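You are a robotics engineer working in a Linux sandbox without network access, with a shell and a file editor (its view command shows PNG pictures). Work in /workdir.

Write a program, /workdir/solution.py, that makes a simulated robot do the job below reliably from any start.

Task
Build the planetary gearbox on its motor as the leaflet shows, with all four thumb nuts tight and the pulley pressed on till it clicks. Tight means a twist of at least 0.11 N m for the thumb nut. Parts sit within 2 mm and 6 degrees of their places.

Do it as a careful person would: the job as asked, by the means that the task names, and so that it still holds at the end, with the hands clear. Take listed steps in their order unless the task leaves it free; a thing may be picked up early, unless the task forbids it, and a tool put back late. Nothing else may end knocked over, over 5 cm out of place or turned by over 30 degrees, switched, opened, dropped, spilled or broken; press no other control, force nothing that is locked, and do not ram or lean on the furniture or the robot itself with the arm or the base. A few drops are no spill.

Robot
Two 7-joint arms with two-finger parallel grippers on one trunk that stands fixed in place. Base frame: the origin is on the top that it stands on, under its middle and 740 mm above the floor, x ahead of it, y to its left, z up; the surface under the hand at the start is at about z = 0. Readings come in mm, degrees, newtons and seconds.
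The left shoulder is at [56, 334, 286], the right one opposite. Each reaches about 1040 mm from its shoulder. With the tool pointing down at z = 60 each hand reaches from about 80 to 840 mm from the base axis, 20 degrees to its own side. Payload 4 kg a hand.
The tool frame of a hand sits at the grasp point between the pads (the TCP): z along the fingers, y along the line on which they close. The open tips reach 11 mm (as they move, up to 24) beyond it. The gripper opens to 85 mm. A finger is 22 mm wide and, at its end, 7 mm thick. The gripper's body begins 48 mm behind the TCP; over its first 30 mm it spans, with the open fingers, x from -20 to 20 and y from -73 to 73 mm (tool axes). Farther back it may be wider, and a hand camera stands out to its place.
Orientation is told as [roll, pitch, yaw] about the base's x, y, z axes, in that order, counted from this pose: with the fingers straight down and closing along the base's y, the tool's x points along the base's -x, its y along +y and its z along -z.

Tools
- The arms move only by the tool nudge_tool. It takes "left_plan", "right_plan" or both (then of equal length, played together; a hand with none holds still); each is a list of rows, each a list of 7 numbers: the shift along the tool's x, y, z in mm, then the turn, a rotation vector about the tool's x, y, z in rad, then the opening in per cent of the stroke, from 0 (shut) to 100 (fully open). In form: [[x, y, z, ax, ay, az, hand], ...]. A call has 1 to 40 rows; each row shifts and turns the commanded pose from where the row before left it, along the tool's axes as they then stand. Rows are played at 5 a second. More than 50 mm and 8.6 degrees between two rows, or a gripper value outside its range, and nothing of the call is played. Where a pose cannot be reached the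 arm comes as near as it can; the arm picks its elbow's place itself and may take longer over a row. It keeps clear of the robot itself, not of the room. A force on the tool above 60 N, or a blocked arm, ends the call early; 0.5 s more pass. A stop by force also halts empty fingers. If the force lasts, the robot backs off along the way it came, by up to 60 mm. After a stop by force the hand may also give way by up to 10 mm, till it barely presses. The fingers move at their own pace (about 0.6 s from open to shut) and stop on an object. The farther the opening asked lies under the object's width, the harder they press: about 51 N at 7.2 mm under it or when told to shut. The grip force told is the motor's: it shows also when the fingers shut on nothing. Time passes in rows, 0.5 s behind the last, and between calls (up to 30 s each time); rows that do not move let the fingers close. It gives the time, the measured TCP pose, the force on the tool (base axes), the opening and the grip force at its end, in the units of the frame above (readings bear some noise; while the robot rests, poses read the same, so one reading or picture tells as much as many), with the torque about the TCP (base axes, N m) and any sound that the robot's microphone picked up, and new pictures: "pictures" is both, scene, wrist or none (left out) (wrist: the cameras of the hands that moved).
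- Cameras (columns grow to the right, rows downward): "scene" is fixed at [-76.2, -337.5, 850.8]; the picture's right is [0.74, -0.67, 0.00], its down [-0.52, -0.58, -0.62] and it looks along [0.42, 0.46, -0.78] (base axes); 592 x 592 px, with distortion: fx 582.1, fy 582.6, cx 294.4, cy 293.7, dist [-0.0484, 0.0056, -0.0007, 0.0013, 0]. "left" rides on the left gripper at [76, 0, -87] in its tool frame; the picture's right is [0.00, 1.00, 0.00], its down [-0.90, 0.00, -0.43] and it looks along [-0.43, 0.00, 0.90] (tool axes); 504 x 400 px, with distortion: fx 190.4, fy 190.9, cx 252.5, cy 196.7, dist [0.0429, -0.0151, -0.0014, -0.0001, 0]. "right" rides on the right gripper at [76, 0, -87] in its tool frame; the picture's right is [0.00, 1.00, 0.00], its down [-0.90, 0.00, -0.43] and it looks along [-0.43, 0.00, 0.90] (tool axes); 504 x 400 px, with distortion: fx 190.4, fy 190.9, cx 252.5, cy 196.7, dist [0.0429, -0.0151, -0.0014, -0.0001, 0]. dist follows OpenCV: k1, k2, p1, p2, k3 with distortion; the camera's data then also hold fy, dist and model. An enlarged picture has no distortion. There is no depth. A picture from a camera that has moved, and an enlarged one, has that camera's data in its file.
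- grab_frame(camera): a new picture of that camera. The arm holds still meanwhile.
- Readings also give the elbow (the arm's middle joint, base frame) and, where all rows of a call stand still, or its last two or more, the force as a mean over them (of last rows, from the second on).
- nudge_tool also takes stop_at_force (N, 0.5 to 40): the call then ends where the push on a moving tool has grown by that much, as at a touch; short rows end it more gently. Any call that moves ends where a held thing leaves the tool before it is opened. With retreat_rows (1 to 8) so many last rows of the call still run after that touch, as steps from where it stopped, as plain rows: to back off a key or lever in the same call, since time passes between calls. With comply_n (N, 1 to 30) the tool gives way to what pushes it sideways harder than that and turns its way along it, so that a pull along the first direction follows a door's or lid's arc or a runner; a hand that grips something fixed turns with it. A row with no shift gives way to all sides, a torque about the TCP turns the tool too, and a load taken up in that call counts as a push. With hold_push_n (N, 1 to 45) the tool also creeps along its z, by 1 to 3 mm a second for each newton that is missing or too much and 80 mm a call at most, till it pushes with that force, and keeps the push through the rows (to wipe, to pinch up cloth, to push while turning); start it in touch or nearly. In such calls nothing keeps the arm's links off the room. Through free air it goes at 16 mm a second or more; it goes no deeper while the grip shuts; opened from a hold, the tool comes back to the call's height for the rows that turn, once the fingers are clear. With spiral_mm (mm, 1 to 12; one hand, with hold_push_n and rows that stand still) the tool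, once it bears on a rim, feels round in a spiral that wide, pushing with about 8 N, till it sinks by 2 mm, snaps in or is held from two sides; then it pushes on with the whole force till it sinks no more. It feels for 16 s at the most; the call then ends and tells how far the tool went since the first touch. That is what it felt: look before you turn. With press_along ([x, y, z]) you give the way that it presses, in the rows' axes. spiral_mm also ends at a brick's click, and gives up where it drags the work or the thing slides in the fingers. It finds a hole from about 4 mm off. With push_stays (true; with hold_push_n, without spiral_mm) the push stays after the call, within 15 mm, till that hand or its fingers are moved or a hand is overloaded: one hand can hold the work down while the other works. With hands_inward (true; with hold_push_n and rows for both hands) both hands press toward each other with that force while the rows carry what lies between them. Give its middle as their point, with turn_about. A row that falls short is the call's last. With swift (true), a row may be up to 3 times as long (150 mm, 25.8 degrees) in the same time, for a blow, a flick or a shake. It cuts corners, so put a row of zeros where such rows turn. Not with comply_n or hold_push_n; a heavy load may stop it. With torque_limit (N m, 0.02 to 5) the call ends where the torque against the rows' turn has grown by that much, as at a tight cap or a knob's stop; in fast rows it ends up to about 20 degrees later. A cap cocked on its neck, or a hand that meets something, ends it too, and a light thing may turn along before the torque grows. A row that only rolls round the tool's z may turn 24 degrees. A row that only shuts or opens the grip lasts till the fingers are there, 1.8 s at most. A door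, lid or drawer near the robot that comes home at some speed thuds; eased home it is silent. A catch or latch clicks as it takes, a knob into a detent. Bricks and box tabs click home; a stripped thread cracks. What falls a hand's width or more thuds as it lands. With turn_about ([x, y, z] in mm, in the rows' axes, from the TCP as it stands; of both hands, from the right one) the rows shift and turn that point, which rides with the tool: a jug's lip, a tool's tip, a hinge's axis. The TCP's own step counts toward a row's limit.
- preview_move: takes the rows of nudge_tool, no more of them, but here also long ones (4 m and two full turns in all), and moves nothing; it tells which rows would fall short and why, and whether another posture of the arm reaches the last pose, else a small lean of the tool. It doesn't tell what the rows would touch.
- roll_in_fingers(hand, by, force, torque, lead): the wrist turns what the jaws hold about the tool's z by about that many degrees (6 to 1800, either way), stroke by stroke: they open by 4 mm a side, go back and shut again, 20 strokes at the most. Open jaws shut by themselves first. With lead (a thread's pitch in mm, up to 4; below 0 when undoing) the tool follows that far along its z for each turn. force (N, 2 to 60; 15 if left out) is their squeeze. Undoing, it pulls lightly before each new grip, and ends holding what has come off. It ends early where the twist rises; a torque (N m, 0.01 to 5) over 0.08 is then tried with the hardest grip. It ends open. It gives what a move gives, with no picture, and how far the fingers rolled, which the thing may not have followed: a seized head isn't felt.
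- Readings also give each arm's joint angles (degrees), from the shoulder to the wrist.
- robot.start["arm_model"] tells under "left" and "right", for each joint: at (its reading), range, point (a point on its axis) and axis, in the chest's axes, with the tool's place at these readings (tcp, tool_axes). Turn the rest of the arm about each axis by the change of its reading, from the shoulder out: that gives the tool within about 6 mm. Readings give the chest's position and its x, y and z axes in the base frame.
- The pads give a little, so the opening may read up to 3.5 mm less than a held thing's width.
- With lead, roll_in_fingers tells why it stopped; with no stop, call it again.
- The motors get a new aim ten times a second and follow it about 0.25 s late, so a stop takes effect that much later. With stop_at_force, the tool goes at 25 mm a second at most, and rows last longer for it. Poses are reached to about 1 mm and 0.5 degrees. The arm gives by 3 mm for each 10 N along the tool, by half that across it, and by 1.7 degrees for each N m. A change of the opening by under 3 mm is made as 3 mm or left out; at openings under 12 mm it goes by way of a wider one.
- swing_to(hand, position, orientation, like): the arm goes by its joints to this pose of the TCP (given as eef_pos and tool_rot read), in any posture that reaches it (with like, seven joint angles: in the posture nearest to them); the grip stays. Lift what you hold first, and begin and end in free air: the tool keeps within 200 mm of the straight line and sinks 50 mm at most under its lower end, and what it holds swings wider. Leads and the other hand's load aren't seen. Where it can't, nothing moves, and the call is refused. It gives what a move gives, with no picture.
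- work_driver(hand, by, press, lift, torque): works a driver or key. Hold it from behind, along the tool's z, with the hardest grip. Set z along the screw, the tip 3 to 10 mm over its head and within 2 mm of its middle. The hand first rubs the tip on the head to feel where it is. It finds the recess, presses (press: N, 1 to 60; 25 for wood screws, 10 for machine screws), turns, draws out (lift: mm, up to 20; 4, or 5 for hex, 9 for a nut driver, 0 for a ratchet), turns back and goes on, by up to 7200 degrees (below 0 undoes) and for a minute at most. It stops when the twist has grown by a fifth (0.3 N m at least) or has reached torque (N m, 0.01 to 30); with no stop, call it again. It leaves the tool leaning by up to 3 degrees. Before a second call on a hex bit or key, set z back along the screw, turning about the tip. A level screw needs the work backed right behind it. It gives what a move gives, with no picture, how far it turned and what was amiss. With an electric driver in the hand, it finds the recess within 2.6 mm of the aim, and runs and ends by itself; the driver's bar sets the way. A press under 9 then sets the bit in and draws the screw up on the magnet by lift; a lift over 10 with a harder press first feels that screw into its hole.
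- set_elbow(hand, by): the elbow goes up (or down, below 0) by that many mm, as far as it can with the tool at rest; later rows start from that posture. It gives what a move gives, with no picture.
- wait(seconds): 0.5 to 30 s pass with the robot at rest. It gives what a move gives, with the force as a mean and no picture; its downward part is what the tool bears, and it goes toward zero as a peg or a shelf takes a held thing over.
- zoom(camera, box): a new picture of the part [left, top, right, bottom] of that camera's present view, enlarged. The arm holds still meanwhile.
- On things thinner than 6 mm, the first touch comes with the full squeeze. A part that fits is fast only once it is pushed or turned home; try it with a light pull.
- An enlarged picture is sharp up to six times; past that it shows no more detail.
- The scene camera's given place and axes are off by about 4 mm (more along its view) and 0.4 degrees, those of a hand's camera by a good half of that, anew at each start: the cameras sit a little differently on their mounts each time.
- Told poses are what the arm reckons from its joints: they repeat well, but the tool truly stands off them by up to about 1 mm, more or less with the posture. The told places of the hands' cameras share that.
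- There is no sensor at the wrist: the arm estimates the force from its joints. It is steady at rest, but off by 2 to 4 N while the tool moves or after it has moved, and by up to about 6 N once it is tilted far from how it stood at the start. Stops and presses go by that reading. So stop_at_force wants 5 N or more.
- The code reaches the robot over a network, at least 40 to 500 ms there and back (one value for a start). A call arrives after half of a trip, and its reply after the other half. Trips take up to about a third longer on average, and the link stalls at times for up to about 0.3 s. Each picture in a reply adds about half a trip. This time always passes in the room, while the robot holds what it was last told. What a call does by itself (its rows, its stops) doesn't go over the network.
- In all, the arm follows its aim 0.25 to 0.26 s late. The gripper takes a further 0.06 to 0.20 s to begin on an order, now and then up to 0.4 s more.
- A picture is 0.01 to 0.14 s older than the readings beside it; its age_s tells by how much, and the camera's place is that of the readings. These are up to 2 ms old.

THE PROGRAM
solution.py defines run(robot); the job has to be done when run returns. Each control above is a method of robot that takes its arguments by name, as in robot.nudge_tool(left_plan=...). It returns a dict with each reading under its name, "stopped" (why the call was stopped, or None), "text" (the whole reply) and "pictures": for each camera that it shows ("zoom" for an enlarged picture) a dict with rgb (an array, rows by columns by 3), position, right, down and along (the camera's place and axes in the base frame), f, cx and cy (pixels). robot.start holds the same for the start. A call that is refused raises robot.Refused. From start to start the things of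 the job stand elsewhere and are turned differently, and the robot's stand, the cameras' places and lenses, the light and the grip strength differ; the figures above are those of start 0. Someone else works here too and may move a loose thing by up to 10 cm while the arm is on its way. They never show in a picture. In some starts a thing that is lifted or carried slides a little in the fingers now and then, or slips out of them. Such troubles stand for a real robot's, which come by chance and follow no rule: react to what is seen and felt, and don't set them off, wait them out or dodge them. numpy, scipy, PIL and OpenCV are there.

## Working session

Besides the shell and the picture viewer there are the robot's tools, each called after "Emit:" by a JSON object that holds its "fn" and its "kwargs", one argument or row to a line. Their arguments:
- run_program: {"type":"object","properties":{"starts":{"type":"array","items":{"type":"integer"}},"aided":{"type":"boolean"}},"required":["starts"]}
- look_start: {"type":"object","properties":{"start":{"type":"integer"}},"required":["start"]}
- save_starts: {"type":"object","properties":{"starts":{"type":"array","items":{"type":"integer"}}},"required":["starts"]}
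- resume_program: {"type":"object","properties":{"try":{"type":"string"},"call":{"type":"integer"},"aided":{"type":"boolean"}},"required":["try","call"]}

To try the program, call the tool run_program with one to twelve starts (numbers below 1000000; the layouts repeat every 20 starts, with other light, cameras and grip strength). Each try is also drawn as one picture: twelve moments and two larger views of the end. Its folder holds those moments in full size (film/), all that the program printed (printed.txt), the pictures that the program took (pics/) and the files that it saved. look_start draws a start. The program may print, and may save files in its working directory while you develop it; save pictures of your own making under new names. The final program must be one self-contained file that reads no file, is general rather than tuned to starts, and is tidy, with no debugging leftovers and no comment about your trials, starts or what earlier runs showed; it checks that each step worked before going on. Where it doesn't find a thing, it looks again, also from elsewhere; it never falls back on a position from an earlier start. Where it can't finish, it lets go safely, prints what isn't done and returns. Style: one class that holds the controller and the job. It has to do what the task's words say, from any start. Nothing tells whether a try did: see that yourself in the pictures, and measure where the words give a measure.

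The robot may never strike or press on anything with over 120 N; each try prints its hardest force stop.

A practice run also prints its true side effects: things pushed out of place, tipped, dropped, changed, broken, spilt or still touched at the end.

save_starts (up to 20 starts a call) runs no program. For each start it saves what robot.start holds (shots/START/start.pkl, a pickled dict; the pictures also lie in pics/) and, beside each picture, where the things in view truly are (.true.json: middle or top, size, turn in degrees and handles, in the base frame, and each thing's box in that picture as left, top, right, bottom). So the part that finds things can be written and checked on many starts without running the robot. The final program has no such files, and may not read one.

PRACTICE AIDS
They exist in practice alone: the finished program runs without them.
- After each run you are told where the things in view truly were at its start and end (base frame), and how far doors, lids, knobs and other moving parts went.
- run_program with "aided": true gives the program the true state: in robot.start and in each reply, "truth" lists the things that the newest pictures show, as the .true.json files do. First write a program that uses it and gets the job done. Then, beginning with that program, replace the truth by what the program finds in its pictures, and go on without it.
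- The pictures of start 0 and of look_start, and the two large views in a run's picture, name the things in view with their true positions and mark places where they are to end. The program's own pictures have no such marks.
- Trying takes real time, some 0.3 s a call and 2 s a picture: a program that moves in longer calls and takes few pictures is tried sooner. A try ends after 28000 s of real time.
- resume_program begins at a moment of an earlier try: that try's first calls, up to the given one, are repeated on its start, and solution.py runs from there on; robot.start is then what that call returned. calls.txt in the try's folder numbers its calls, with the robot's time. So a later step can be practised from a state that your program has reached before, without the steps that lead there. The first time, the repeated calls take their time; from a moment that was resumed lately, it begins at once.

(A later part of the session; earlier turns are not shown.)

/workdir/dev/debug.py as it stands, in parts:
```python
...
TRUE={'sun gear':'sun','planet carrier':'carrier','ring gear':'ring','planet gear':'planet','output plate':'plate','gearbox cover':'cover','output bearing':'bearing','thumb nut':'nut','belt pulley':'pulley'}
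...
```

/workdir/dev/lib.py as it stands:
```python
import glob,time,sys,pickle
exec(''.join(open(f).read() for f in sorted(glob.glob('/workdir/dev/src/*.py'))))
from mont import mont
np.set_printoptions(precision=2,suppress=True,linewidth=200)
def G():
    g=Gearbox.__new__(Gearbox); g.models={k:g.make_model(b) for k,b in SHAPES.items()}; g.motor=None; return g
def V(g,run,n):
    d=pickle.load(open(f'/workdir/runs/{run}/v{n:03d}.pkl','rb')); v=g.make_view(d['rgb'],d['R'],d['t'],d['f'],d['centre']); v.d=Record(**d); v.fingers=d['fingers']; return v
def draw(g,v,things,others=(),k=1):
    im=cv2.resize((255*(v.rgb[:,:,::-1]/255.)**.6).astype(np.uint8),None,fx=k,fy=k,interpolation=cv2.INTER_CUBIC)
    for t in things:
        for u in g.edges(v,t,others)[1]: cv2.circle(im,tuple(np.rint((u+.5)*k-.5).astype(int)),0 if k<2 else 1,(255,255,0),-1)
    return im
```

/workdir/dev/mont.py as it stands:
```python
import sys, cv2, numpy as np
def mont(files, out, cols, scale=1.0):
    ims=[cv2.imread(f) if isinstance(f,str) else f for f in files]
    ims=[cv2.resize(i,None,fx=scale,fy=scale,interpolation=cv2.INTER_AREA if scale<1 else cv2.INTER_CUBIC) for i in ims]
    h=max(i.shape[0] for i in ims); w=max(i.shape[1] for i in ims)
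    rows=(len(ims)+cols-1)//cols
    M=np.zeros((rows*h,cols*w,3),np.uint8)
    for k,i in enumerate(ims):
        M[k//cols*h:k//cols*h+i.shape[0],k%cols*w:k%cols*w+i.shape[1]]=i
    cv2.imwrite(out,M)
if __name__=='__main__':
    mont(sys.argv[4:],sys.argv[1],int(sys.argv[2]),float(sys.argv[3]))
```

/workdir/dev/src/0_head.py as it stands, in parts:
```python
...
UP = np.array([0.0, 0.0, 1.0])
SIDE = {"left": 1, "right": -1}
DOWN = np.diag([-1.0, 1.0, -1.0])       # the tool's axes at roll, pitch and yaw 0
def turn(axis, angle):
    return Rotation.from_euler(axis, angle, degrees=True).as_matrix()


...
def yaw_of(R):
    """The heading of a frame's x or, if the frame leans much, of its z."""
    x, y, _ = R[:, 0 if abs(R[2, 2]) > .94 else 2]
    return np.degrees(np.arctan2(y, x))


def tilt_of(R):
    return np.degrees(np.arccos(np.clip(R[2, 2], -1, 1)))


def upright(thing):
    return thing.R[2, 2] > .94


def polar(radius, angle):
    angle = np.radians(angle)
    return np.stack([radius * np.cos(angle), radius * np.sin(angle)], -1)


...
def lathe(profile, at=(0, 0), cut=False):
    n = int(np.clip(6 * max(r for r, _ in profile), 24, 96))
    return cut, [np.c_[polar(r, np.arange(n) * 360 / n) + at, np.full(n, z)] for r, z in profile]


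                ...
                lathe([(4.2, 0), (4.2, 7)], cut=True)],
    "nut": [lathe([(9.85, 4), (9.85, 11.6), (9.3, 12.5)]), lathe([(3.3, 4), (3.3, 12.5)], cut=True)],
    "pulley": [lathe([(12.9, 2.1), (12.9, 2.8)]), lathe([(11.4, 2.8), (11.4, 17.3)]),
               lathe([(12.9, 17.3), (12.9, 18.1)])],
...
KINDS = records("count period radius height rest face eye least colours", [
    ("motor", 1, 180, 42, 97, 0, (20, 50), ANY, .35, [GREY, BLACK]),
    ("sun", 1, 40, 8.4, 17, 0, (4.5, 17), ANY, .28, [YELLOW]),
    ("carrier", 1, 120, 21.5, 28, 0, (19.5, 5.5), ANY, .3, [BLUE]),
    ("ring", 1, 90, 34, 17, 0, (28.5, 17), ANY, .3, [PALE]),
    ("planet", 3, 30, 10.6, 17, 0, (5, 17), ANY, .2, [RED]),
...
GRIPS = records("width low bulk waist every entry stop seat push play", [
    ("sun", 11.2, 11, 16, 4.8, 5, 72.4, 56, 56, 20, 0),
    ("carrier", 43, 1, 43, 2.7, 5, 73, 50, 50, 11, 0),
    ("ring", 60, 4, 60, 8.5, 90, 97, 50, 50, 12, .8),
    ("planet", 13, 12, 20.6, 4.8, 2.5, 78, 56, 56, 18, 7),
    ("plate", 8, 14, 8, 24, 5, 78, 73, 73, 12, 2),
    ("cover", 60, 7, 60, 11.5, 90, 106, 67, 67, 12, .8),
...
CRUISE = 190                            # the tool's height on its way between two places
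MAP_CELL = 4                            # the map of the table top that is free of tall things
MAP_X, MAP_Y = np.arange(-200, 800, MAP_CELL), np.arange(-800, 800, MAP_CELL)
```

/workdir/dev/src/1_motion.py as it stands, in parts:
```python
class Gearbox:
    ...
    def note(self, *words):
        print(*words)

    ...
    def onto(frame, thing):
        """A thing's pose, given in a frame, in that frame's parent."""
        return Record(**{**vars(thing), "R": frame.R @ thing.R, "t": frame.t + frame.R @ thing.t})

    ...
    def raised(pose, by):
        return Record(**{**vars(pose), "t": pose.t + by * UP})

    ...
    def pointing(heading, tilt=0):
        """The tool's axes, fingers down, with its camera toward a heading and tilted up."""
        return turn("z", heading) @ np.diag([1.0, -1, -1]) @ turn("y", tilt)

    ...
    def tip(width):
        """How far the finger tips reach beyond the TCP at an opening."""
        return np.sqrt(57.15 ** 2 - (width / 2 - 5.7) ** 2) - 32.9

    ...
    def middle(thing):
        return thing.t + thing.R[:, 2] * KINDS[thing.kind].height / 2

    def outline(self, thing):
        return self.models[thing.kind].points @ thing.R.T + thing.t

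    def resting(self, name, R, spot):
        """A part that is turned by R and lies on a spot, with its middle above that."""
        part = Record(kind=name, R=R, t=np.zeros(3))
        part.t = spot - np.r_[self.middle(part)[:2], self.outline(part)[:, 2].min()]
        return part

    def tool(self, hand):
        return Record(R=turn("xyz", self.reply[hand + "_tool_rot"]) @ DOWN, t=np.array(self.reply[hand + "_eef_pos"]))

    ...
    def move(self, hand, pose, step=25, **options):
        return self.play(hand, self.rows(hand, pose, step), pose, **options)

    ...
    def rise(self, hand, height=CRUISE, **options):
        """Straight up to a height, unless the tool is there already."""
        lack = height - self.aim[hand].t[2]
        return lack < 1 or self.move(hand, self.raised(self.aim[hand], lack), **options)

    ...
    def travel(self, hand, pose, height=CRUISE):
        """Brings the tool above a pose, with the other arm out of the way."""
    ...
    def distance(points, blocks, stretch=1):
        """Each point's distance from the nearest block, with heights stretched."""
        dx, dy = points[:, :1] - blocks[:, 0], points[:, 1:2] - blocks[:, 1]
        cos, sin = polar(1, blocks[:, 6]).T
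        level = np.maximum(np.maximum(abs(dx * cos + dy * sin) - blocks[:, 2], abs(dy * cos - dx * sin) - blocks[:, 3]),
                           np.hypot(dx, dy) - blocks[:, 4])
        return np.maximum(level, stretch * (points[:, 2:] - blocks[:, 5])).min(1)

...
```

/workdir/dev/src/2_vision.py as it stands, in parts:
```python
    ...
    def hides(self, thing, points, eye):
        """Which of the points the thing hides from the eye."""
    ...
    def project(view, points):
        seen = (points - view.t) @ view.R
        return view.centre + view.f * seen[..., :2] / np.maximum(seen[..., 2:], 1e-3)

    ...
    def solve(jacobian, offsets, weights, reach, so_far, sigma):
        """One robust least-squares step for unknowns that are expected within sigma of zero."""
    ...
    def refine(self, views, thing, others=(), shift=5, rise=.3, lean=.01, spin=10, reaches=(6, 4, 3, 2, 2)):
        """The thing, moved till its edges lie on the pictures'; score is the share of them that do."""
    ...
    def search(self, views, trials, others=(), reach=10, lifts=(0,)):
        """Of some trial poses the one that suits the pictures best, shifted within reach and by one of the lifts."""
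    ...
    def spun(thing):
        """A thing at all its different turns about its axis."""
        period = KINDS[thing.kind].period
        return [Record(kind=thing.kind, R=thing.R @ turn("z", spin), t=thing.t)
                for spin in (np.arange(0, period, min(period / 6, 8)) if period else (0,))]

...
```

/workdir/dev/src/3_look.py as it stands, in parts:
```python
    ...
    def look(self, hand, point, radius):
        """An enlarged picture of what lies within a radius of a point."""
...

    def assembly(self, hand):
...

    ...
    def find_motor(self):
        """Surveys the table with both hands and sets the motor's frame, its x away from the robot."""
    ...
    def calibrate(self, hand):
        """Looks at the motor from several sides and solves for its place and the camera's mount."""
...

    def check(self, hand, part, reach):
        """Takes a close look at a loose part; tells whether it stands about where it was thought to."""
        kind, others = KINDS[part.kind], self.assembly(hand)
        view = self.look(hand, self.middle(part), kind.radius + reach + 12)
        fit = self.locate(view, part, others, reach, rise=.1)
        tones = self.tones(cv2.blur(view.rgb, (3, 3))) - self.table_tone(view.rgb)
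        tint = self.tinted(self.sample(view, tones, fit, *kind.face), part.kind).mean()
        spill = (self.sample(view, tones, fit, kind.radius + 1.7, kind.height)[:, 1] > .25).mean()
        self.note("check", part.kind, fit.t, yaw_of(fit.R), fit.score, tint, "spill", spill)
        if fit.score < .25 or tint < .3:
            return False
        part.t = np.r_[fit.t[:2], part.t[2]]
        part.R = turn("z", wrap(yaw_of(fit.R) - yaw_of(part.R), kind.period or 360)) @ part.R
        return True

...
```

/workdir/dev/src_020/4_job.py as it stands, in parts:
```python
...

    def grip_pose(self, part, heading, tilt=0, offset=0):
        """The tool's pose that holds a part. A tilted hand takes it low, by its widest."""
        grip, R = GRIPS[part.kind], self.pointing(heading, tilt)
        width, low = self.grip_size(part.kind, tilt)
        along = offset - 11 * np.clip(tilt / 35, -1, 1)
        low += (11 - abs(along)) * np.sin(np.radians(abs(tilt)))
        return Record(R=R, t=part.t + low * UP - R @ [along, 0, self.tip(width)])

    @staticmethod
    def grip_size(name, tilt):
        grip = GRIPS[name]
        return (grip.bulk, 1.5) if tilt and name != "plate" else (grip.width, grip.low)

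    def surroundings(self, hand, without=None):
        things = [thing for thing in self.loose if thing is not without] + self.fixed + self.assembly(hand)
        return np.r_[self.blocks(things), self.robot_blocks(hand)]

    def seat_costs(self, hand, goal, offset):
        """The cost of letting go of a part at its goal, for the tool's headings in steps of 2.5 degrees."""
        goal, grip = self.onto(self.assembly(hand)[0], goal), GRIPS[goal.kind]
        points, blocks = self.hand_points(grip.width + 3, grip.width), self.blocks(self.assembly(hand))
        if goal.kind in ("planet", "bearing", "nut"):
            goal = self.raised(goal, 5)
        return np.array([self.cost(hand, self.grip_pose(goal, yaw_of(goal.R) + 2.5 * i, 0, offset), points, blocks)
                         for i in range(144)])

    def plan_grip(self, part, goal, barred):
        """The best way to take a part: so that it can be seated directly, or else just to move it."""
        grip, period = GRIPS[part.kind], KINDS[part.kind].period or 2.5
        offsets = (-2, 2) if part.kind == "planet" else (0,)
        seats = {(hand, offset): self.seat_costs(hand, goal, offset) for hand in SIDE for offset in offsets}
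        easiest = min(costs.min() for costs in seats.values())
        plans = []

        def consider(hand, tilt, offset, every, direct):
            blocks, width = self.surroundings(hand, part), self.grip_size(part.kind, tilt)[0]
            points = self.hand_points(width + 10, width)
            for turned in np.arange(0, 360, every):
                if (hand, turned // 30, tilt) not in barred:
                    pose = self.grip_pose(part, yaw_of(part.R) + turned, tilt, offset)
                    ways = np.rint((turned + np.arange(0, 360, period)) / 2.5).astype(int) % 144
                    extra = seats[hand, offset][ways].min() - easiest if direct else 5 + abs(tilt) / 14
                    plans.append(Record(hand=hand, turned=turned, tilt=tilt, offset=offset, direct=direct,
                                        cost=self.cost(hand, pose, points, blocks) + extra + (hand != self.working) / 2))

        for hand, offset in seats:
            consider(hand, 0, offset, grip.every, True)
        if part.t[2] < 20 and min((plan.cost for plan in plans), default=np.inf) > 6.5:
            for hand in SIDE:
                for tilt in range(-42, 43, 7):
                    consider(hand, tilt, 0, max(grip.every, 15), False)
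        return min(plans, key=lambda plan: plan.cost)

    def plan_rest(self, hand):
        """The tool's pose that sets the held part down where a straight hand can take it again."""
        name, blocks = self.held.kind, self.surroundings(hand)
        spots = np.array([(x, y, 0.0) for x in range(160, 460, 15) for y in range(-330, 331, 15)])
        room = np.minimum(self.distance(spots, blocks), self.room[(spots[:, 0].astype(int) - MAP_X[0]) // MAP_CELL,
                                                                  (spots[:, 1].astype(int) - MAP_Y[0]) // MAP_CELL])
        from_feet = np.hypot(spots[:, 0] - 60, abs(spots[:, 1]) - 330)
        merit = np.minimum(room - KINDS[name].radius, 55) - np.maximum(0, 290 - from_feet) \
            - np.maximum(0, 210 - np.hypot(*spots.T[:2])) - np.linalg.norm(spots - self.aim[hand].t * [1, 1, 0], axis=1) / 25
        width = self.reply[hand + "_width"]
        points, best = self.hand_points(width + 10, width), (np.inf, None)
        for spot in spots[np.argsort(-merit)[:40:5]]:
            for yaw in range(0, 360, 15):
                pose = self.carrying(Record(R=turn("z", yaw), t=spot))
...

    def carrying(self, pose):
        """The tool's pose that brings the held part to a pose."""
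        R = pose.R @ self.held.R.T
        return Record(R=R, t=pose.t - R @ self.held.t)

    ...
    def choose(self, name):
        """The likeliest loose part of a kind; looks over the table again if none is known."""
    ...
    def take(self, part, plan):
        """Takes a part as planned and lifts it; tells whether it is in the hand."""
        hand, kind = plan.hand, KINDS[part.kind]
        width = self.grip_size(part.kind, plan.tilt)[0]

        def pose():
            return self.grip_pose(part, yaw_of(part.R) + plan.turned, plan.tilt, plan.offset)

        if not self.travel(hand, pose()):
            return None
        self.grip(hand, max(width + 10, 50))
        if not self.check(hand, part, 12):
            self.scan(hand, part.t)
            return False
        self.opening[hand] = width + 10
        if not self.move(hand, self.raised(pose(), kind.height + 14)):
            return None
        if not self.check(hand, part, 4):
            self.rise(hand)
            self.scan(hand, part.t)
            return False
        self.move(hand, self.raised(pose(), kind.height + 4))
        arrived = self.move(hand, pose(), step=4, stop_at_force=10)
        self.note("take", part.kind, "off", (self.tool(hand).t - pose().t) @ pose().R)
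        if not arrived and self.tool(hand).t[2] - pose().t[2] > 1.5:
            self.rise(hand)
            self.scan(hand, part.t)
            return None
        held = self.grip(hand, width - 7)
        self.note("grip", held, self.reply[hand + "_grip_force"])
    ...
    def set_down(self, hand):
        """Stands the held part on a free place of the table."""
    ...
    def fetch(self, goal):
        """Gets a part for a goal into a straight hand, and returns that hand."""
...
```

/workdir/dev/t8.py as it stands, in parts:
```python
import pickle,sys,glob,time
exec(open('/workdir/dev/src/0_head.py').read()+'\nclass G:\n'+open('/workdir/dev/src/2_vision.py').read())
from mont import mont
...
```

```bash
cd /workdir/dev; cat > ed.py <<'E'
def sub(f,a,b,n=1):
    s=open('/workdir/dev/'+(f if '/' in f else 'src/'+f)).read(); assert s.count(a)>=1,(f,a); assert n==0 or s.count(a)==n,(f,a,s.count(a)); open('/workdir/dev/'+(f if '/' in f else 'src/'+f),'w').write(s.replace(a,b))
def span(f,a,b,new):
    """replace from the start of a up to the start of b (None: the end)"""
    s=open('/workdir/dev/src/'+f).read(); i=s.index(a); j=s.index(b,i+1) if b else len(s); open('/workdir/dev/src/'+f,'w').write(s[:i]+new+s[j:])
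E
python - <<'E'
from ed import *
sub('0_head.py','("plate", 8, 14, 8, 24, 5,','("plate", 8, 14, 43, 2.7, 5,')
sub('0_head.py','''    "nut": [lathe([(9.85, 4), (9.85, 11.6), (9.3, 12.5)]), lathe([(3.3, 4), (3.3, 12.5)], cut=True)],
    "pulley": [lathe([(12.9, 2.1)''','''    "nut": [lathe([(5, 0), (5, 4)]), lathe([(9.85, 4), (9.85, 11.6), (9.3, 12.5)]),
            lathe([(3.3, 0), (3.3, 12.5)], cut=True)],
    "pulley": [lathe([(6, 0), (6, 2.1)]), lathe([(12.9, 2.1)''')
span('4_job.py','    def grip_pose(','    def surroundings(','''    def grip_pose(self, part, heading, tilt=0, offset=0):
        """The tool's pose that holds a part. A tilted hand takes it low, a fallen part by its waist."""
        R, (width, low) = self.pointing(heading, tilt), self.grip_size(part, tilt)
        if not upright(part):
            waist = part.t + GRIPS[part.kind].waist * part.R[:, 2]
            room = waist[2] - self.outline(part)[:, 2].min() - low - self.sag(tilt)
            return Record(R=R, t=waist + R[:, 2] * (min(9, room / -R[2, 2]) - self.tip(width)))
        along = offset - 11 * np.clip(tilt / 35, -1, 1)
        low += (11 - abs(along)) * np.sin(np.radians(abs(tilt)))
        return Record(R=R, t=part.t + low * UP - R @ [along, 0, self.tip(width)])

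    @staticmethod
    def grip_size(part, tilt):
        grip = GRIPS[part.kind]
        return (grip.width, grip.low) if upright(part) and (not tilt or part.kind == "plate") else (grip.bulk, 1.5)

    @staticmethod
    def sag(tilt):
        """How far a tilted finger's rounded corner hangs below the middle of its tip."""
        return 4 + polar(1, abs(tilt)) @ [-4, 7]

    @staticmethod
    def righting(axis):
        """The tool's tilt at which an axis, given in the tool's frame, points up."""
        return np.degrees(np.arctan2(axis[0], -axis[2]))

''')
span('4_job.py','    def plan_grip(','    def carrying(','''    def plan_grip(self, part, goal, barred):
        """The best way to take a part: so that it can be seated directly, or else to move it or stand it up."""
        grip, period = GRIPS[part.kind], KINDS[part.kind].period or 2.5
        offsets = (-2, 2) if part.kind == "planet" else (0,)
        seats = {(hand, offset): self.seat_costs(hand, goal, offset) for hand in SIDE for offset in offsets}
        easiest = min(costs.min() for costs in seats.values())
        plans = []

        def consider(hand, tilt, offset, every, direct):
            blocks, width = self.surroundings(hand, part), self.grip_size(part, tilt)[0]
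            points = self.hand_points(width + 10, width)
            for turned in np.arange(0, 360, every):
                if (hand, turned // 30, tilt) not in barred:
                    pose = self.grip_pose(part, yaw_of(part.R) + turned, tilt, offset)
                    ways = np.rint((turned + np.arange(0, 360, period)) / 2.5).astype(int) % 144
                    wanted = self.righting(part.R[:, 2] @ pose.R)
                    extra = seats[hand, offset][ways].min() - easiest if direct \\
                        else 5 + abs(tilt) / 14 + abs(wanted - np.clip(wanted, *TILTS)) / 6
                    plans.append(Record(hand=hand, turned=turned, tilt=tilt, offset=offset, direct=direct,
                                        cost=self.cost(hand, pose, points, blocks) + extra + (hand != self.working) / 2))

        for hand, offset in seats if upright(part) else ():
            consider(hand, 0, offset, grip.every, True)
        if not plans or part.t[2] < 20 and min(plan.cost for plan in plans) > 6.5:
            for hand in SIDE:
                for tilt in range(-42, 43 if upright(part) else 57, 7):
                    consider(hand, tilt, 0, max(grip.every, 15) if abs(part.R[2, 2]) > .94 else 180, False)
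        return min(plans, key=lambda plan: plan.cost)

    def plan_rest(self, hand):
        """The tool's pose that sets the held part down, as upright as can be, where a straight hand can take it."""
        name, blocks = self.held.kind, self.surroundings(hand)
        spots = np.array([(x, y, 0.0) for x in range(160, 490, 15) for y in range(-330, 331, 15)])
        room = np.minimum(self.distance(spots, blocks), self.room[(spots[:, 0].astype(int) - MAP_X[0]) // MAP_CELL,
                                                                  (spots[:, 1].astype(int) - MAP_Y[0]) // MAP_CELL])
        from_feet = np.hypot(spots[:, 0] - 60, abs(spots[:, 1]) - 330)
        merit = np.minimum(room - KINDS[name].radius, 55) - np.maximum(0, 290 - from_feet) \\
            - np.maximum(0, 210 - np.hypot(*spots.T[:2])) - np.linalg.norm(spots - self.aim[hand].t * [1, 1, 0], axis=1) / 25
        width, wanted = self.reply[hand + "_width"], self.righting(self.held.R[:, 2])
        points, best = self.hand_points(width + 10, width), (np.inf, None)
        for i in np.argsort(-merit)[:120:6]:
            for tilt in {np.clip(wanted, *TILTS), np.clip(wanted, TILTS[0] + 10, TILTS[1] - 10)}:
                for heading in range(0, 360, 15):
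                    pose = self.carrying(self.resting(name, self.pointing(heading, tilt) @ self.held.R, spots[i]))
                    pose.t[2] = max(pose.t[2], 1 + self.sag(tilt) - self.tip(width) * pose.R[2, 2])
                    cost = self.cost(hand, pose, points, blocks) + abs(wanted - tilt) / 6 - merit[i] / 10
                    if cost < best[0]:
                        best = cost, pose
        return best[1]

''')
sub('0_head.py','MAP_CELL = 4 ','TILTS = -42, 60                         # how far the tool can tilt close to the table\nMAP_CELL = 4 ')
sub('4_job.py','self.grip_size(part.kind, plan.tilt)[0]','self.grip_size(part, plan.tilt)[0]')
sub('4_job.py','''        hand, kind = plan.hand, KINDS[part.kind]
        width =''','''        hand, height = plan.hand, np.ptp(self.outline(part)[:, 2])
        width =''')
sub('4_job.py','kind.height + 14','height + 14'); sub('4_job.py','kind.height + 4','height + 4')
sub('3_look.py','''    def check(self''','''    def circle(self, hand, point, radius):
        """Slanting pictures of a point from up to three sides."""
        heading = np.degrees(np.arctan2(point[1] - 330 * SIDE[hand], point[0] - 60))
        hand_points, blocks, poses = self.hand_points(85, 85), self.surroundings(hand), []
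        for side in range(0, 360, 30):
            for turned in (0, -60, 60, -120, 120):
                eye, R = point[:2] + polar(130, heading + side), self.pointing(heading + turned)
                pose = Record(R=R, t=np.r_[eye - (R @ self.camera[hand].t)[:2], max(150, point[2] + 80)])
                camera = self.onto(pose, self.camera[hand])
                across, down = (self.project(camera, point) - camera.centre) / camera.f
                if abs(across) < .9 and -.75 < down < (.05 if abs(across) < .6 else .6) \\
                        and self.cost(hand, pose, hand_points, blocks) < 4 \\
                        and not any(self.hides(thing, point[None], camera.t)[0] for thing in self.assembly(hand)):
                    poses.append(pose)
                    break
        views = []
        for i in sorted({len(poses) * k // 3 for k in range(3)} if poses else ()):
            if self.travel(hand, poses[i]) and self.move(hand, poses[i]):
                views.append(self.look(hand, point, radius))
        return views

    def check(self''')
E
cat > x3.py <<'E'
def main(g):
    if not g.motor:
        g.find_motor()
        for h in SIDE: g.calibrate(h)
    data=[]
    ok=g.check
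    g.check=lambda hand,part,reach: ok(hand,part,reach) if upright(part) and not hasattr(part,'fake') else True
    TILTS_=None
    for name in NAMES:
      try:
        goal=Record(kind=name,R=np.eye(3),t=np.r_[0,0,GRIPS[name].seat])
        part=g.choose(name); H=KINDS[name].height
        for step in range(2):
            # pretend that the part is the other way up, so that standing it up lays it down
            if name=='plate' and step: break
            real=part; flip=Record(kind=name,R=turn('x',180),t=np.r_[0,0,H])
            if step==0:
                best=None
                for hand in SIDE:
                    for tilt in (-35,-28):
                        w=g.grip_size(part,tilt)[0]; pts=g.hand_points(w+10,w); bl=g.surroundings(hand,part)
                        for turned in np.arange(0,360,max(15,GRIPS[name].every)):
                            c=g.cost(hand,g.grip_pose(part,yaw_of(part.R)+turned,tilt),pts,bl)
                            if best is None or c<best.cost: best=Record(hand=hand,turned=turned,tilt=tilt,offset=0,direct=False,cost=c)
                plan=best
                if plan.cost>30: g.set_down(g.fetch(goal).hand); raise RuntimeError('no plan')
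            else:
                r=g.righting; g.righting=lambda a: r(-a); plan=g.plan_grip(part,goal,set()); g.righting=r
            g.note('plan',name,plan); hand=plan.hand
            if not g.take(part,plan): raise RuntimeError('not taken')
            r=g.righting; g.righting=(lambda a: plan.tilt+90) if step==0 else (lambda a: r(-a))
            pose=g.plan_rest(hand); g.righting=r
            g.travel(hand,pose); g.move(hand,g.raised(pose,12)); g.move(hand,g.raised(pose,-.5),step=2,stop_at_force=7)
            part=g.onto(g.tool(hand),g.held); g.held=None; g.grip(hand,g.reply[hand+'_width']+12); g.move(hand,g.raised(g.aim[hand],30),step=8)
            g.note('released',tilt_of(part.R),'drop',g.outline(part)[:,2].min(),'tool',tilt_of(DOWN@pose.R))
            g.rise(hand); g.grip(hand,85)
            mid=g.middle(part); views=g.circle(hand,np.r_[mid[:2],8],KINDS[name].radius+25)
            c=[x for x in g.robot.truth if TRUE.get(x['name'])==name]; x=min(c,key=lambda x:np.linalg.norm(np.array(x['centre'][:2])-mid[:2]))
            g.note('data',name,step,mid,x['centre'],x['tilt'],x['yaw'],[v.n for v in views])
            data.append(dict(name=name,part=part,true=x,views=[v.n for v in views])); pickle.dump(data,open('data.pkl','wb'))
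            Rr=turn('z',yaw_of(part.R))@turn('y',x['tilt'])@turn('z',KINDS[name].period/2*(name not in('ring','cover')))
            part=g.resting(name,Rr,np.r_[x['centre'][:2],0]); part.merit=0; g.loose.append(part)
            if abs(x['tilt']-100)>30: break
      except (RuntimeError,InterruptedError) as e:
        g.note('failed',name,e); h=g.working; g.rise(h); g.grip(h,85)
NAMES=('nut','pulley','sun','planet','bearing','carrier','plate','ring','cover')
E
python mk.py debug x3.py
```

```text
1362 lines
```

Emit:
{"fn": "run_program", "kwargs": {
  "starts": [7,12,15],
  "aided": true
}}

```text
start 7: the program crashed; ended at 226 s after 96 calls; force stops 0; side effects: none; picture: runs/023_start7/film.png
truly, at the start (base frame, mm): sun gear middle [483.0, -19.0, 9.0], turned 169.0 degrees; planet carrier middle [409.0, 47.0, 14.0], turned 142.0 degrees; ring gear middle [231.0, 168.0, 9.0], turned -101.0 degrees; planet gear middle [187.0, -149.0, 9.0], turned -61.0 degrees; planet gear middle [296.0, 40.0, 9.0], turned 66.0 degrees; planet gear middle [476.0, 161.0, 9.0], turned -4.0 degrees; output plate middle [215.0, 28.0, 17.0], turned 145.0 degrees; gearbox cover middle [160.0, -274.0, 12.0], turned 116.0 degrees; output bearing middle [310.0, -165.0, 15.0], turned -90.0 degrees; thumb nut middle [245.0, -146.0, 7.0], turned -101.0 degrees; thumb nut middle [245.0, -63.0, 7.0], turned 134.0 degrees; thumb nut middle [356.0, -218.0, 7.0], turned -3.0 degrees; thumb nut middle [455.0, -111.0, 7.0], turned 142.0 degrees; belt pulley middle [369.0, -346.0, 9.0], turned -119.0 degrees; leaflet middle [616.0, -1.0, 133.0], turned -90.0 degrees
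truly, at the end (base frame, mm): 
ValueError: min() iterable argument is empty
Traceback (most recent call last):
  File "solution.py", line 1315, in run
    g.save('end')
    ~~~~~~^^^^^^^
  File "solution.py", line 1270, in save
    pickle.dump(st,open(f'state_{s.robot.n}.pkl','wb')); s.note('== state',s.robot.n,tag)
    ~~~~~~~~~~~^^^^^^^^^^^^^^^^^^^^^^^^^^^^^^^^^^^^^^^^
AttributeError: Can't get local object 'main.<locals>.<lambda>'

start 12: the program crashed; ended at 229 s after 96 calls; force stops 0; side effects: none; picture: runs/023_start12/film.png
truly, at the start (base frame, mm): sun gear middle [347.0, 281.0, 9.0], turned 123.0 degrees; planet carrier middle [174.0, 266.0, 14.0], turned 2.0 degrees; ring gear middle [375.0, 73.0, 9.0], turned -103.0 degrees; planet gear middle [235.0, 224.0, 9.0], turned 71.0 degrees; planet gear middle [363.0, 152.0, 9.0], turned 123.0 degrees; planet gear middle [248.0, 98.0, 9.0], turned -143.0 degrees; output plate middle [270.0, 159.0, 17.0], turned -4.0 degrees; gearbox cover middle [71.0, -175.0, 12.0], turned 92.0 degrees; output bearing middle [260.0, -165.0, 15.0], turned -90.0 degrees; thumb nut middle [228.0, -259.0, 7.0], turned 84.0 degrees; thumb nut middle [366.0, -99.0, 7.0], turned 23.0 degrees; thumb nut middle [198.0, -84.0, 7.0], turned -33.0 degrees; thumb nut middle [319.0, -198.0, 7.0], turned 148.0 degrees; belt pulley middle [188.0, -1.0, 9.0], turned -67.0 degrees; leaflet middle [545.0, 33.0, 133.0], turned -91.0 degrees
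truly, at the end (base frame, mm): 
ValueError: min() iterable argument is empty
Traceback (most recent call last):
  File "solution.py", line 1315, in run
    g.save('end')
    ~~~~~~^^^^^^^
  File "solution.py", line 1270, in save
    pickle.dump(st,open(f'state_{s.robot.n}.pkl','wb')); s.note('== state',s.robot.n,tag)
    ~~~~~~~~~~~^^^^^^^^^^^^^^^^^^^^^^^^^^^^^^^^^^^^^^^^
AttributeError: Can't get local object 'main.<locals>.<lambda>'

start 15: the program crashed; ended at 850 s after 425 calls; force stops 0; side effects: none; picture: runs/023_start15/film.png
truly, at the start (base frame, mm): sun gear middle [221.0, -103.0, 9.0], turned 118.0 degrees; planet carrier middle [241.0, 103.0, 14.0], turned -96.0 degrees; ring gear middle [331.0, 102.0, 9.0], turned -63.0 degrees; planet gear middle [290.0, 230.0, 9.0], turned 131.0 degrees; planet gear middle [149.0, -110.0, 9.0], turned -166.0 degrees; planet gear middle [223.0, 11.0, 9.0], turned 125.0 degrees; output plate middle [467.0, 114.0, 17.0], turned -158.0 degrees; gearbox cover middle [162.0, -252.0, 12.0], turned 49.0 degrees; output bearing middle [310.0, -215.0, 15.0], turned -90.0 degrees; thumb nut middle [459.0, -19.0, 7.0], turned 154.0 degrees; thumb nut middle [373.0, -258.0, 7.0], turned -147.0 degrees; thumb nut middle [150.0, -69.0, 7.0], turned 115.0 degrees; thumb nut middle [409.0, -214.0, 7.0], turned -127.0 degrees; belt pulley middle [268.0, 177.0, 9.0], turned -143.0 degrees; leaflet middle [594.0, -179.0, 133.0], turned -90.0 degrees
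truly, at the end (base frame, mm): 
ValueError: min() iterable argument is empty
Traceback (most recent call last):
  File "solution.py", line 1315, in run
    g.save('end')
    ~~~~~~^^^^^^^
  File "solution.py", line 1270, in save
    pickle.dump(st,open(f'state_{s.robot.n}.pkl','wb')); s.note('== state',s.robot.n,tag)
    ~~~~~~~~~~~^^^^^^^^^^^^^^^^^^^^^^^^^^^^^^^^^^^^^^^^
AttributeError: Can't get local object 'main.<locals>.<lambda>'
```

```bash
cd /workdir/runs; for s in 7 12 15; do echo "== $s"; grep -E '^(plan|released|data|failed|grip|Value)' 023_start$s/log.txt | sed 's/namespace//; s/np.float64//g; s/np.int64//g' | cut -c1-170; done; grep '^      #' 023_start7/log.txt | tail -8 | cut -c1-190
```

```text
== 7
plan nut (hand='right', turned=(0), tilt=-28, offset=0, direct=False, cost=(0.0001609214646617987))
grip 19.50 33.40
released 77.62 drop 5.12 tool 50.00
data nut 0 [ 415.21 -209.95   15.21] [414.0, -208.0, 10.0] 90 180.00 [60, 64, 68]
plan nut (hand='right', turned=(180), tilt=-28, offset=0, direct=False, cost=(7.383348553656108))
grip 19.50 34.00
released 178.07 drop 5.01 tool 60.00
ValueError: min() iterable argument is empty
== 12
plan nut (hand='right', turned=(60), tilt=-28, offset=0, direct=False, cost=(0.0017836245781751526))
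grip 19.10 26.00
released 77.59 drop 5.80 tool 50.00
data nut 0 [385.31 -74.93  15.89] [387.0, -73.0, 10.0] 90 -180.00 [60, 64, 68]
plan nut (hand='right', turned=(180), tilt=-28, offset=0, direct=False, cost=(7.4602583333624155))
grip 19.70 27.20
released 168.14 drop 4.88 tool 50.00
ValueError: min() iterable argument is empty
== 15
plan nut (hand='right', turned=(30), tilt=-28, offset=0, direct=False, cost=(0.00027168049220936154))
grip 19.60 30.40
released 87.87 drop 6.89 tool 60.00
data nut 0 [ 445.41 -104.88   16.8 ] [451.0, -113.0, 9.0] 43 -109.00 [60, 64, 68]
plan pulley (hand='left', turned=(0), tilt=-28, offset=0, direct=False, cost=(0.00246501289508009))
grip 25.50 37.60
released 88.59 drop 3.19 tool 60.00
data pulley 0 [ 384.92 -285.45   16.25] [389.0, -258.0, 9.0] 180 -124.00 [91, 95, 99]
plan sun (hand='left', turned=(210), tilt=-28, offset=0, direct=False, cost=(0.0253210677279253))
grip 15.70 34.90
released 87.94 drop 8.88 tool 60.00
data sun 0 [235.   -75.01  17.06] [236.0, -73.0, 8.0] 90 -51.00 [121, 125, 129]
plan sun (hand='left', turned=(180), tilt=7, offset=0, direct=False, cost=(12.330948312392104))
grip 16.10 28.00
released 143.20 drop -0.24 tool 60.00
data sun 1 [220.56 -89.35   9.49] [235.0, -87.0, 8.0] 90 -70.00 [149, 153, 157]
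plan planet (hand='right', turned=(45), tilt=-28, offset=0, direct=False, cost=(0.0001104498820746525))
grip 19.90 30.50
released 87.87 drop 7.06 tool 60.00
data planet 0 [354.67 269.78  17.33] [355.0, 270.0, 10.0] 104 -146.00 [180, 184, 188]
plan planet (hand='left', turned=(180), tilt=0, offset=0, direct=False, cost=(9.239834958573242))
grip 19.60 28.30
released 154.15 drop 0.36 tool 50.00
data planet 1 [445.11 300.05  10.5 ] [447.0, 291.0, 9.0] 180 -157.00 [209, 213, 217]
plan bearing (hand='right', turned=(15), tilt=-28, offset=0, direct=False, cost=(0.13284845134300047))
grip 24.10 37.90
released 87.82 drop 4.44 tool 60.00
data bearing 0 [354.91 300.18  16.54] [361.0, 302.0, 12.0] 90 30.00 [240, 244, 248]
plan bearing (hand='left', turned=(180), tilt=-14, offset=0, direct=False, cost=(9.893404487483146))
grip 23.40 34.10
released 154.17 drop 5.27 tool 50.00
data bearing 1 [444.15 209.51  13.51] [444.0, 207.0, 4.0] 180 29.00 [269, 273, 277]
plan carrier (hand='left', turned=(240), tilt=-28, offset=0, direct=False, cost=(0.0010508388113969081))
grip 42.70 37.90
released 87.70 drop 0.05 tool 60.00
data carrier 0 [ 354.19 -330.53   22.08] [360.0, -314.0, 15.0] 118 151.00 [299, 303, 307]
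plan carrier (hand='right', turned=(180), tilt=-7, offset=0, direct=False, cost=(6.477465467103814))
grip 42.70 30.00
released 168.47 drop 55.40 tool 54.82
data carrier 1 [ 278.18 -100.29   71.06] [75.0, -85.0, 14.0] 0 73.00 [327, 331, 335]
plan plate (hand='left', turned=(225), tilt=-28, offset=0, direct=False, cost=(0.010771721871030576))
grip 7.70 38.70
released 77.74 drop -0.64 tool 50.00
data plate 0 [444.89  90.12  23.85] [448.0, 76.0, 12.0] 124 -11.00 [358, 362, 366]
plan ring (hand='left', turned=(270), tilt=-28, offset=0, direct=False, cost=(0.001539828356983658))
grip 59.80 37.90
released 77.80 drop -0.53 tool 50.00
data ring 0 [340.13  59.84  30.59] [335.0, 55.0, 31.0] 90 -45.00 [388, 392, 396]
plan ring (hand='left', turned=(180), tilt=-28, offset=0, direct=False, cost=(7.359936545535525))
grip 59.80 38.60
released 167.39 drop -0.53 tool 50.00
ValueError: min() iterable argument is empty
      #86 t207 swing r [491.3, -84.9, 190.5] [-0.1, 0.2, 142.1] F[0.4, 0.5, 2.2] w84.8/0 J[29, 31, 0, 87, 0, 62, -68]   
      #87 t208 nudge r [491.5, -84.5, 149.9] [0.0, 0.1, 142.1] F[-0.2, -0.1, 2.9] w84.8/0 J[29, 34, 0, 90, 0, 56, -68]   
      #89 t209 nudge r [491.2, -85.0, 190.5] [-0.1, 0.2, 142.1] F[1.2, 2.4, 0.5] w84.8/0 J[29, 31, 0, 87, 0, 62, -68]   
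      #90 t216 swing r [317.3, -174.9, 190.5] [0.3, 0.0, -98.2] F[0.7, -2.3, 0.7] w84.8/0 J[28, 8, -3, 122, 1, 50, 50]   
      #91 t217 nudge r [318.0, -175.0, 149.9] [0.2, 0.0, -98.2] F[-1.7, -1.2, 0.7] w84.8/0 J[28, 13, -3, 126, 1, 41, 50]   
      #93 t219 nudge r [317.3, -175.0, 190.3] [0.3, 0.1, -98.2] F[1.3, -0.3, 2.1] w84.8/0 J[28, 8, -4, 122, 1, 50, 50]   
      #94 t225 swing r [352.5, -262.4, 190.1] [-0.2, -0.1, 142.0] F[-0.2, -0.2, -0.5] w84.8/0 J[14, 8, 2, 122, -1, 50, -50]   
      #95 t226 nudge r [353.1, -262.4, 150.1] [-0.1, -0.2, 142.1] F[0.4, -0.5, 3.6] w84.8/0 J[14, 13, 2, 126, -1, 41, -50]   
```

```bash
cd /workdir/runs; grep -A14 '^plan carrier.*right' 023_start15/log.txt | sed 's/namespace//; s/np.float64//g; s/np.int64//g' | tail -3 | cut -c1-190;  grep -E '^      #(31[6-9]|32[0-3]) ' 023_start15/log.txt | cut -c1-260; cd ../dev; R=../runs; python mont.py m.png 6 .6 $R/023_start7/v0{60,64,68,88,92,96}.jpg $R/023_start12/v0{60,64,68,88,92,96}.jpg $R/023_start15/v{060,064,068,091,095,099,180,184,188,209,213,217,240,244,269,299,358,388}.jpg
```

```text
hold carrier moved [-0.58 -0.14  0.19] tilt 118.16 spin 0.44 0.66 | free [-1.24 -0.17  0.92] 120.16 0.77
      true in hand [0.24 0.43 0.35] tilt 118 yaw -59.38 w 42.70
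      #318 t630 nudge r [353.6, -325.0, 190.9] [0.0, -7.0, 60.4] F[2.3, -0.4, -3.2] w42.7/30 J[-2, 5, 4, 126, -9, 46, -107]   
      #316 t627 nudge r [354.3, -324.9, 53.9] [0.0, -7.0, 60.5] F[1.3, -0.9, -2.2] w42.7/31 J[-9, 27, -4, 137, -18, 14, -96]   
      #318 t630 nudge r [353.6, -325.0, 190.9] [0.0, -7.0, 60.4] F[2.3, -0.4, -3.2] w42.7/30 J[-2, 5, 4, 126, -9, 46, -107]   
      #319 t633 nudge r [284.1, -98.5, 92.4] [0.3, 43.0, 18.6] F[2.5, -3.9, 4.9] w42.7/31 J[53, 52, 30, 92, -27, 88, -172]  stopped in row 15 (right hand): the arm was blocked (hand on something outside); the commanded pose is now the measured one 
      #320 t634 nudge r [284.2, -98.5, 92.5] [0.8, 43.3, 18.9] F[2.1, -4.2, 1.6] w42.7/30 J[54, 53, 33, 92, -28, 89, -170] {'stop_at_force': 7} stopped in row 3 (right hand): the force on the tool changed by as much as was asked; the commanded pose now lies on
      #321 t636 nudge r [284.2, -98.5, 92.3] [0.8, 43.3, 18.4] F[2.3, 0.4, -0.7] w54.2/0 J[54, 53, 33, 92, -29, 89, -170]   
      #322 t637 nudge r [284.8, -98.1, 122.6] [0.9, 43.2, 18.4] F[1.6, -1.7, -1.1] w54.2/0 J[57, 51, 38, 92, -29, 94, -169]   
      #323 t638 nudge r [284.8, -98.8, 189.8] [0.8, 43.1, 18.4] F[0.3, -0.5, -0.1] w54.2/0 J[58, 44, 40, 89, -26, 101, -172]   
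```

View /workdir/dev/m.png

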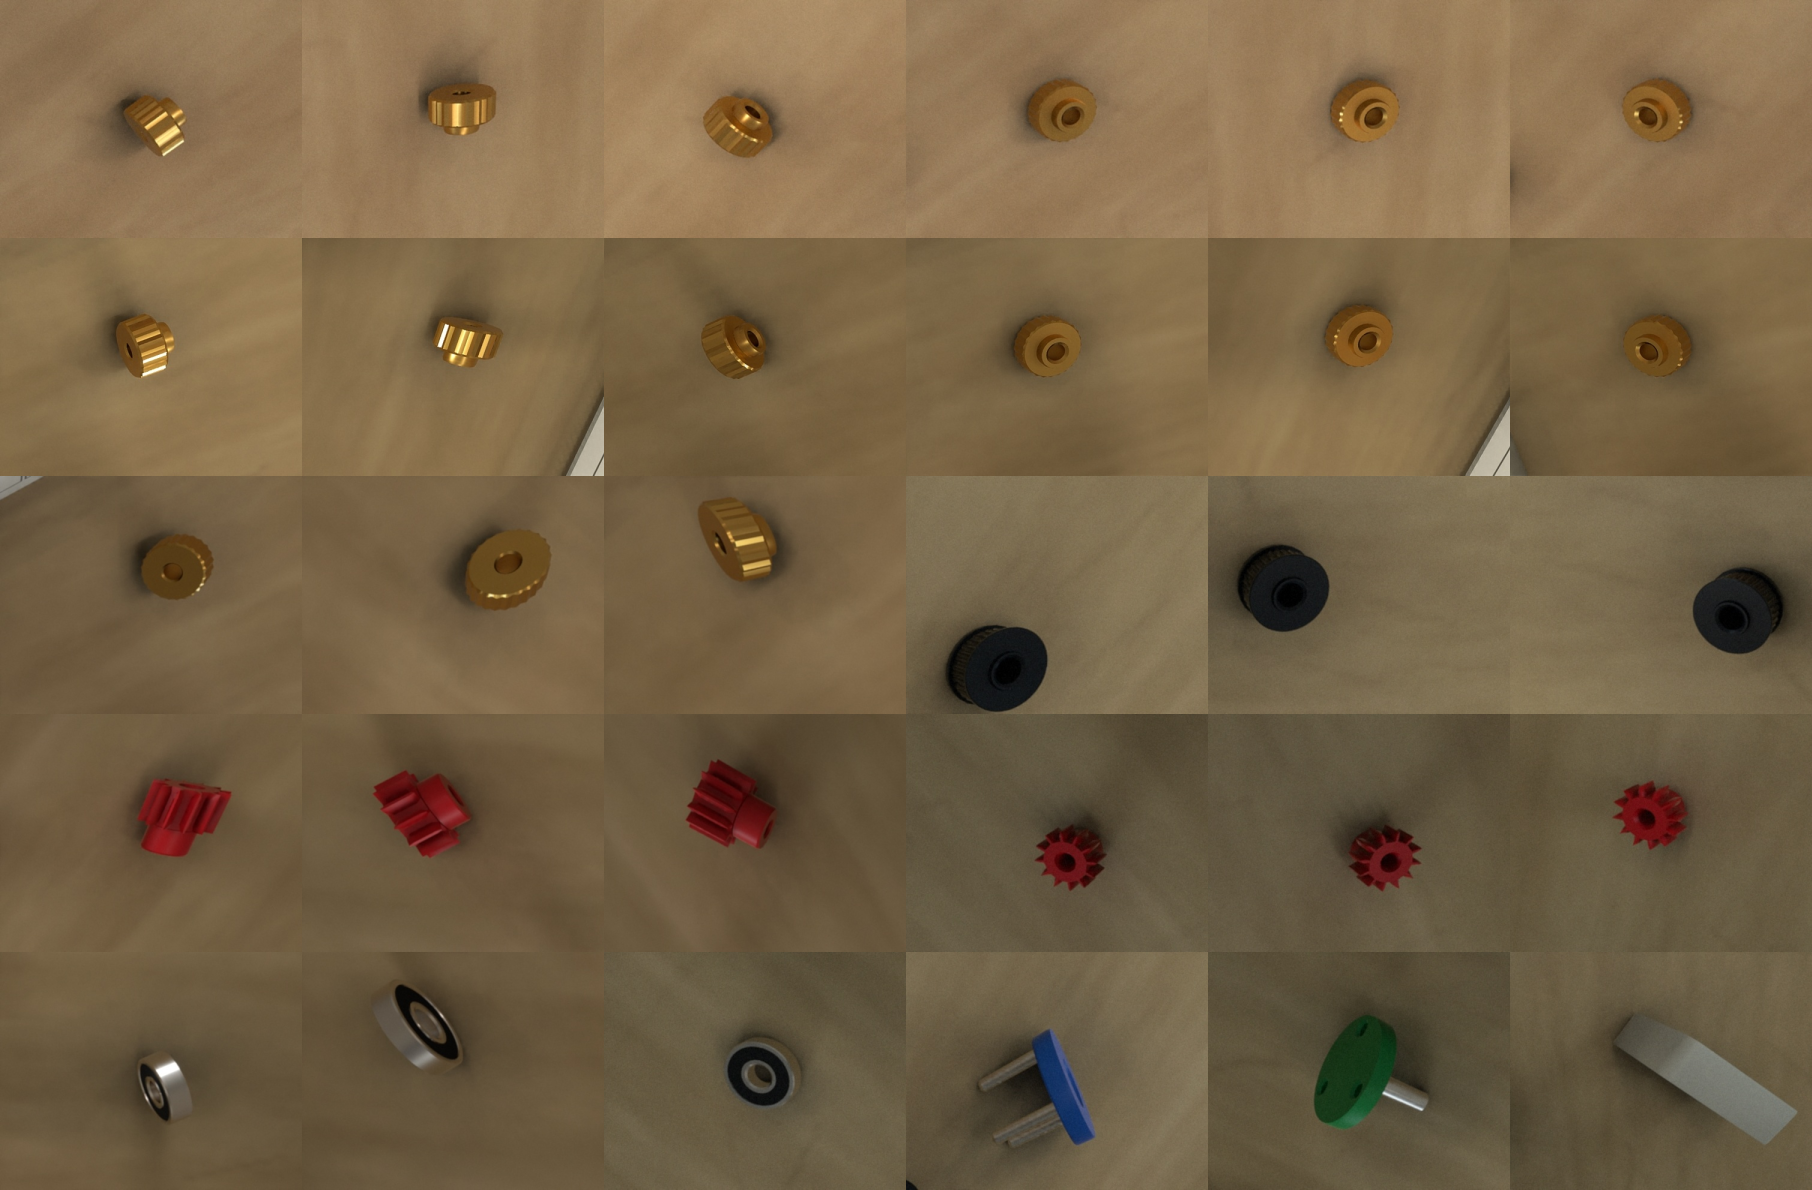

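```bash
cd /workdir/dev; grep -h REFUSED ../runs/023*/log.txt | cut -c1-200; ls ../runs/023_start15/v4*.pkl | xargs -n1 basename | tr '\n' ' '; cat > t15.py <<'E'
from lib import *
g=G()
D=[]
for run in sorted(glob.glob('/workdir/runs/023_*')+glob.glob('/workdir/runs/024_*')):
    r=run.split('/')[-1]
    for d in pickle.load(open(run+'/data.pkl','rb')): D.append((r,d['name'],d['views'],d['true']['centre'],d['true']['tilt']))
D+=[('023_start7','nut',[88,92,96],None,180),('023_start12','nut',[88,92,96],None,180),('023_start15','ring',[417,421,425],None,180)]
def centre(views):
    A=[np.eye(3)-np.outer(v.R[:,2],v.R[:,2]) for v in views]
    ds=[v.R@np.r_[(np.array(v.rgb.shape[1::-1])/2-v.centre)/v.f,1] for v in views]; ds=[d/np.linalg.norm(d) for d in ds]
    A=[np.eye(3)-np.outer(d,d) for d in ds]; return np.linalg.solve(sum(A),sum(a@v.t for a,v in zip(A,views)))
def poses(name,tilt,spot):
    period=KINDS[name].period
    if tilt%180==0: return [g.resting(name,t.R,spot) for t in g.spun(Record(kind=name,R=turn('y',tilt),t=spot))]
    return [g.resting(name,turn('ZYZ',[h,tilt,period/2*(period!=90)]),spot) for h in range(0,360,15)]
if __name__=='__main__':
  ims=[]
  for r,name,ns,c,tilt in D:
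    if sys.argv[1:] and name not in sys.argv[1:]: continue
    views=[V(g,r,n) for n in ns]; p=centre(views); spot=np.r_[p[:2],0]
    if c is not None: spot=np.r_[np.array(c[:2])+[5,-4],0]
    t0=time.time(); fits=[]
    for tl in (0,45,90,120,180):
        f=g.search(views,poses(name,tl,spot),(),18,np.arange(0,7,1.5))
        f=g.refine(views,f,rise=3,lean=10,reaches=(6,4,3,2,2)); fits.append(f)
    b=max(fits,key=lambda f:f.score)
    print(r[4:],name,tilt,'|',' '.join(f'{tilt_of(f.R):.0f}:{f.score:.2f}' for f in fits),'| best',round(tilt_of(b.R)),g.middle(b),c,'low',round(g.outline(b)[:,2].min(),1),round(time.time()-t0,1))
    for v in views:
        u=g.project(v,g.middle(b)); im=draw(g,v,[b],k=2); h=int(2*v.f*(KINDS[name].radius+7)/np.linalg.norm(b.t-v.t))
        ims.append(cv2.resize(cv2.getRectSubPix(im,(2*h,2*h),tuple(map(float,2*u))),(300,300),interpolation=cv2.INTER_AREA))
  mont(ims[:30],'m.png',6,1)
E
python t15.py nut pulley bearing ring
```

```text
      REFUSED swing_to it found no way there; nothing moved
v405.pkl v416.pkl v420.pkl v424.pkl start12 nut 90 | 1:0.31 46:0.29 90:0.54 119:0.30 178:0.33 | best 90 [387.27 -72.53  10.41] [387.0, -73.0, 10.0] low 0.5 1.5
start15 nut 43 | 4:0.21 43:0.44 88:0.24 122:0.24 178:0.25 | best 43 [ 451.46 -113.89    9.27] [451.0, -113.0, 9.0] low 0.9 1.7
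start15 pulley 180 | 1:0.55 42:0.33 91:0.26 122:0.25 179:0.56 | best 179 [ 389.14 -257.88    9.87] [389.0, -258.0, 9.0] low 0.6 2.1
start15 bearing 90 | 4:0.17 46:0.22 91:0.38 120:0.20 172:0.18 | best 91 [361.63 301.68  12.29] [361.0, 302.0, 12.0] low 0.2 1.7
start15 bearing 180 | 1:0.69 46:0.23 90:0.20 120:0.23 178:0.64 | best 1 [444.11 206.69   3.64] [444.0, 207.0, 4.0] low 0.0 1.7
start15 ring 90 | 0:0.17 45:0.14 90:0.59 119:0.22 178:0.18 | best 90 [335.84  55.34  30.24] [335.0, 55.0, 31.0] low 0.2 4.4
start7 nut 90 | 3:0.33 46:0.30 91:0.52 121:0.39 176:0.37 | best 91 [ 413.86 -208.1    10.28] [414.0, -208.0, 10.0] low 0.4 1.5
start7 nut 180 | 1:0.40 48:0.28 90:0.24 119:0.22 180:0.53 | best 180 [ 431.01 -180.09    6.33] None low 0.0 1.5
start12 nut 180 | 1:0.43 44:0.24 90:0.21 118:0.22 179:0.62 | best 179 [384.5  -27.93   6.43] None low 0.1 1.5Traceback (most recent call last):
  File "/workdir/dev/t15.py", line 20, in <module>
    views=[V(g,r,n) for n in ns]; p=centre(views); spot=np.r_[p[:2],0]
           ~^^^^^^^
  File "/workdir/dev/lib.py", line 8, in V
    d=pickle.load(open(f'/workdir/runs/{run}/v{n:03d}.pkl','rb')); v=g.make_view(d['rgb'],d['R'],d['t'],d['f'],d['centre']); v.d=Record(**d); v.fingers=d['fingers']; return v
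                  ~~~~^^^^^^^^^^^^^^^^^^^^^^^^^^^^^^^^^^^^^^^^^^
FileNotFoundError: [Errno 2] No such file or directory: '/workdir/runs/023_start15/v417.pkl'
```

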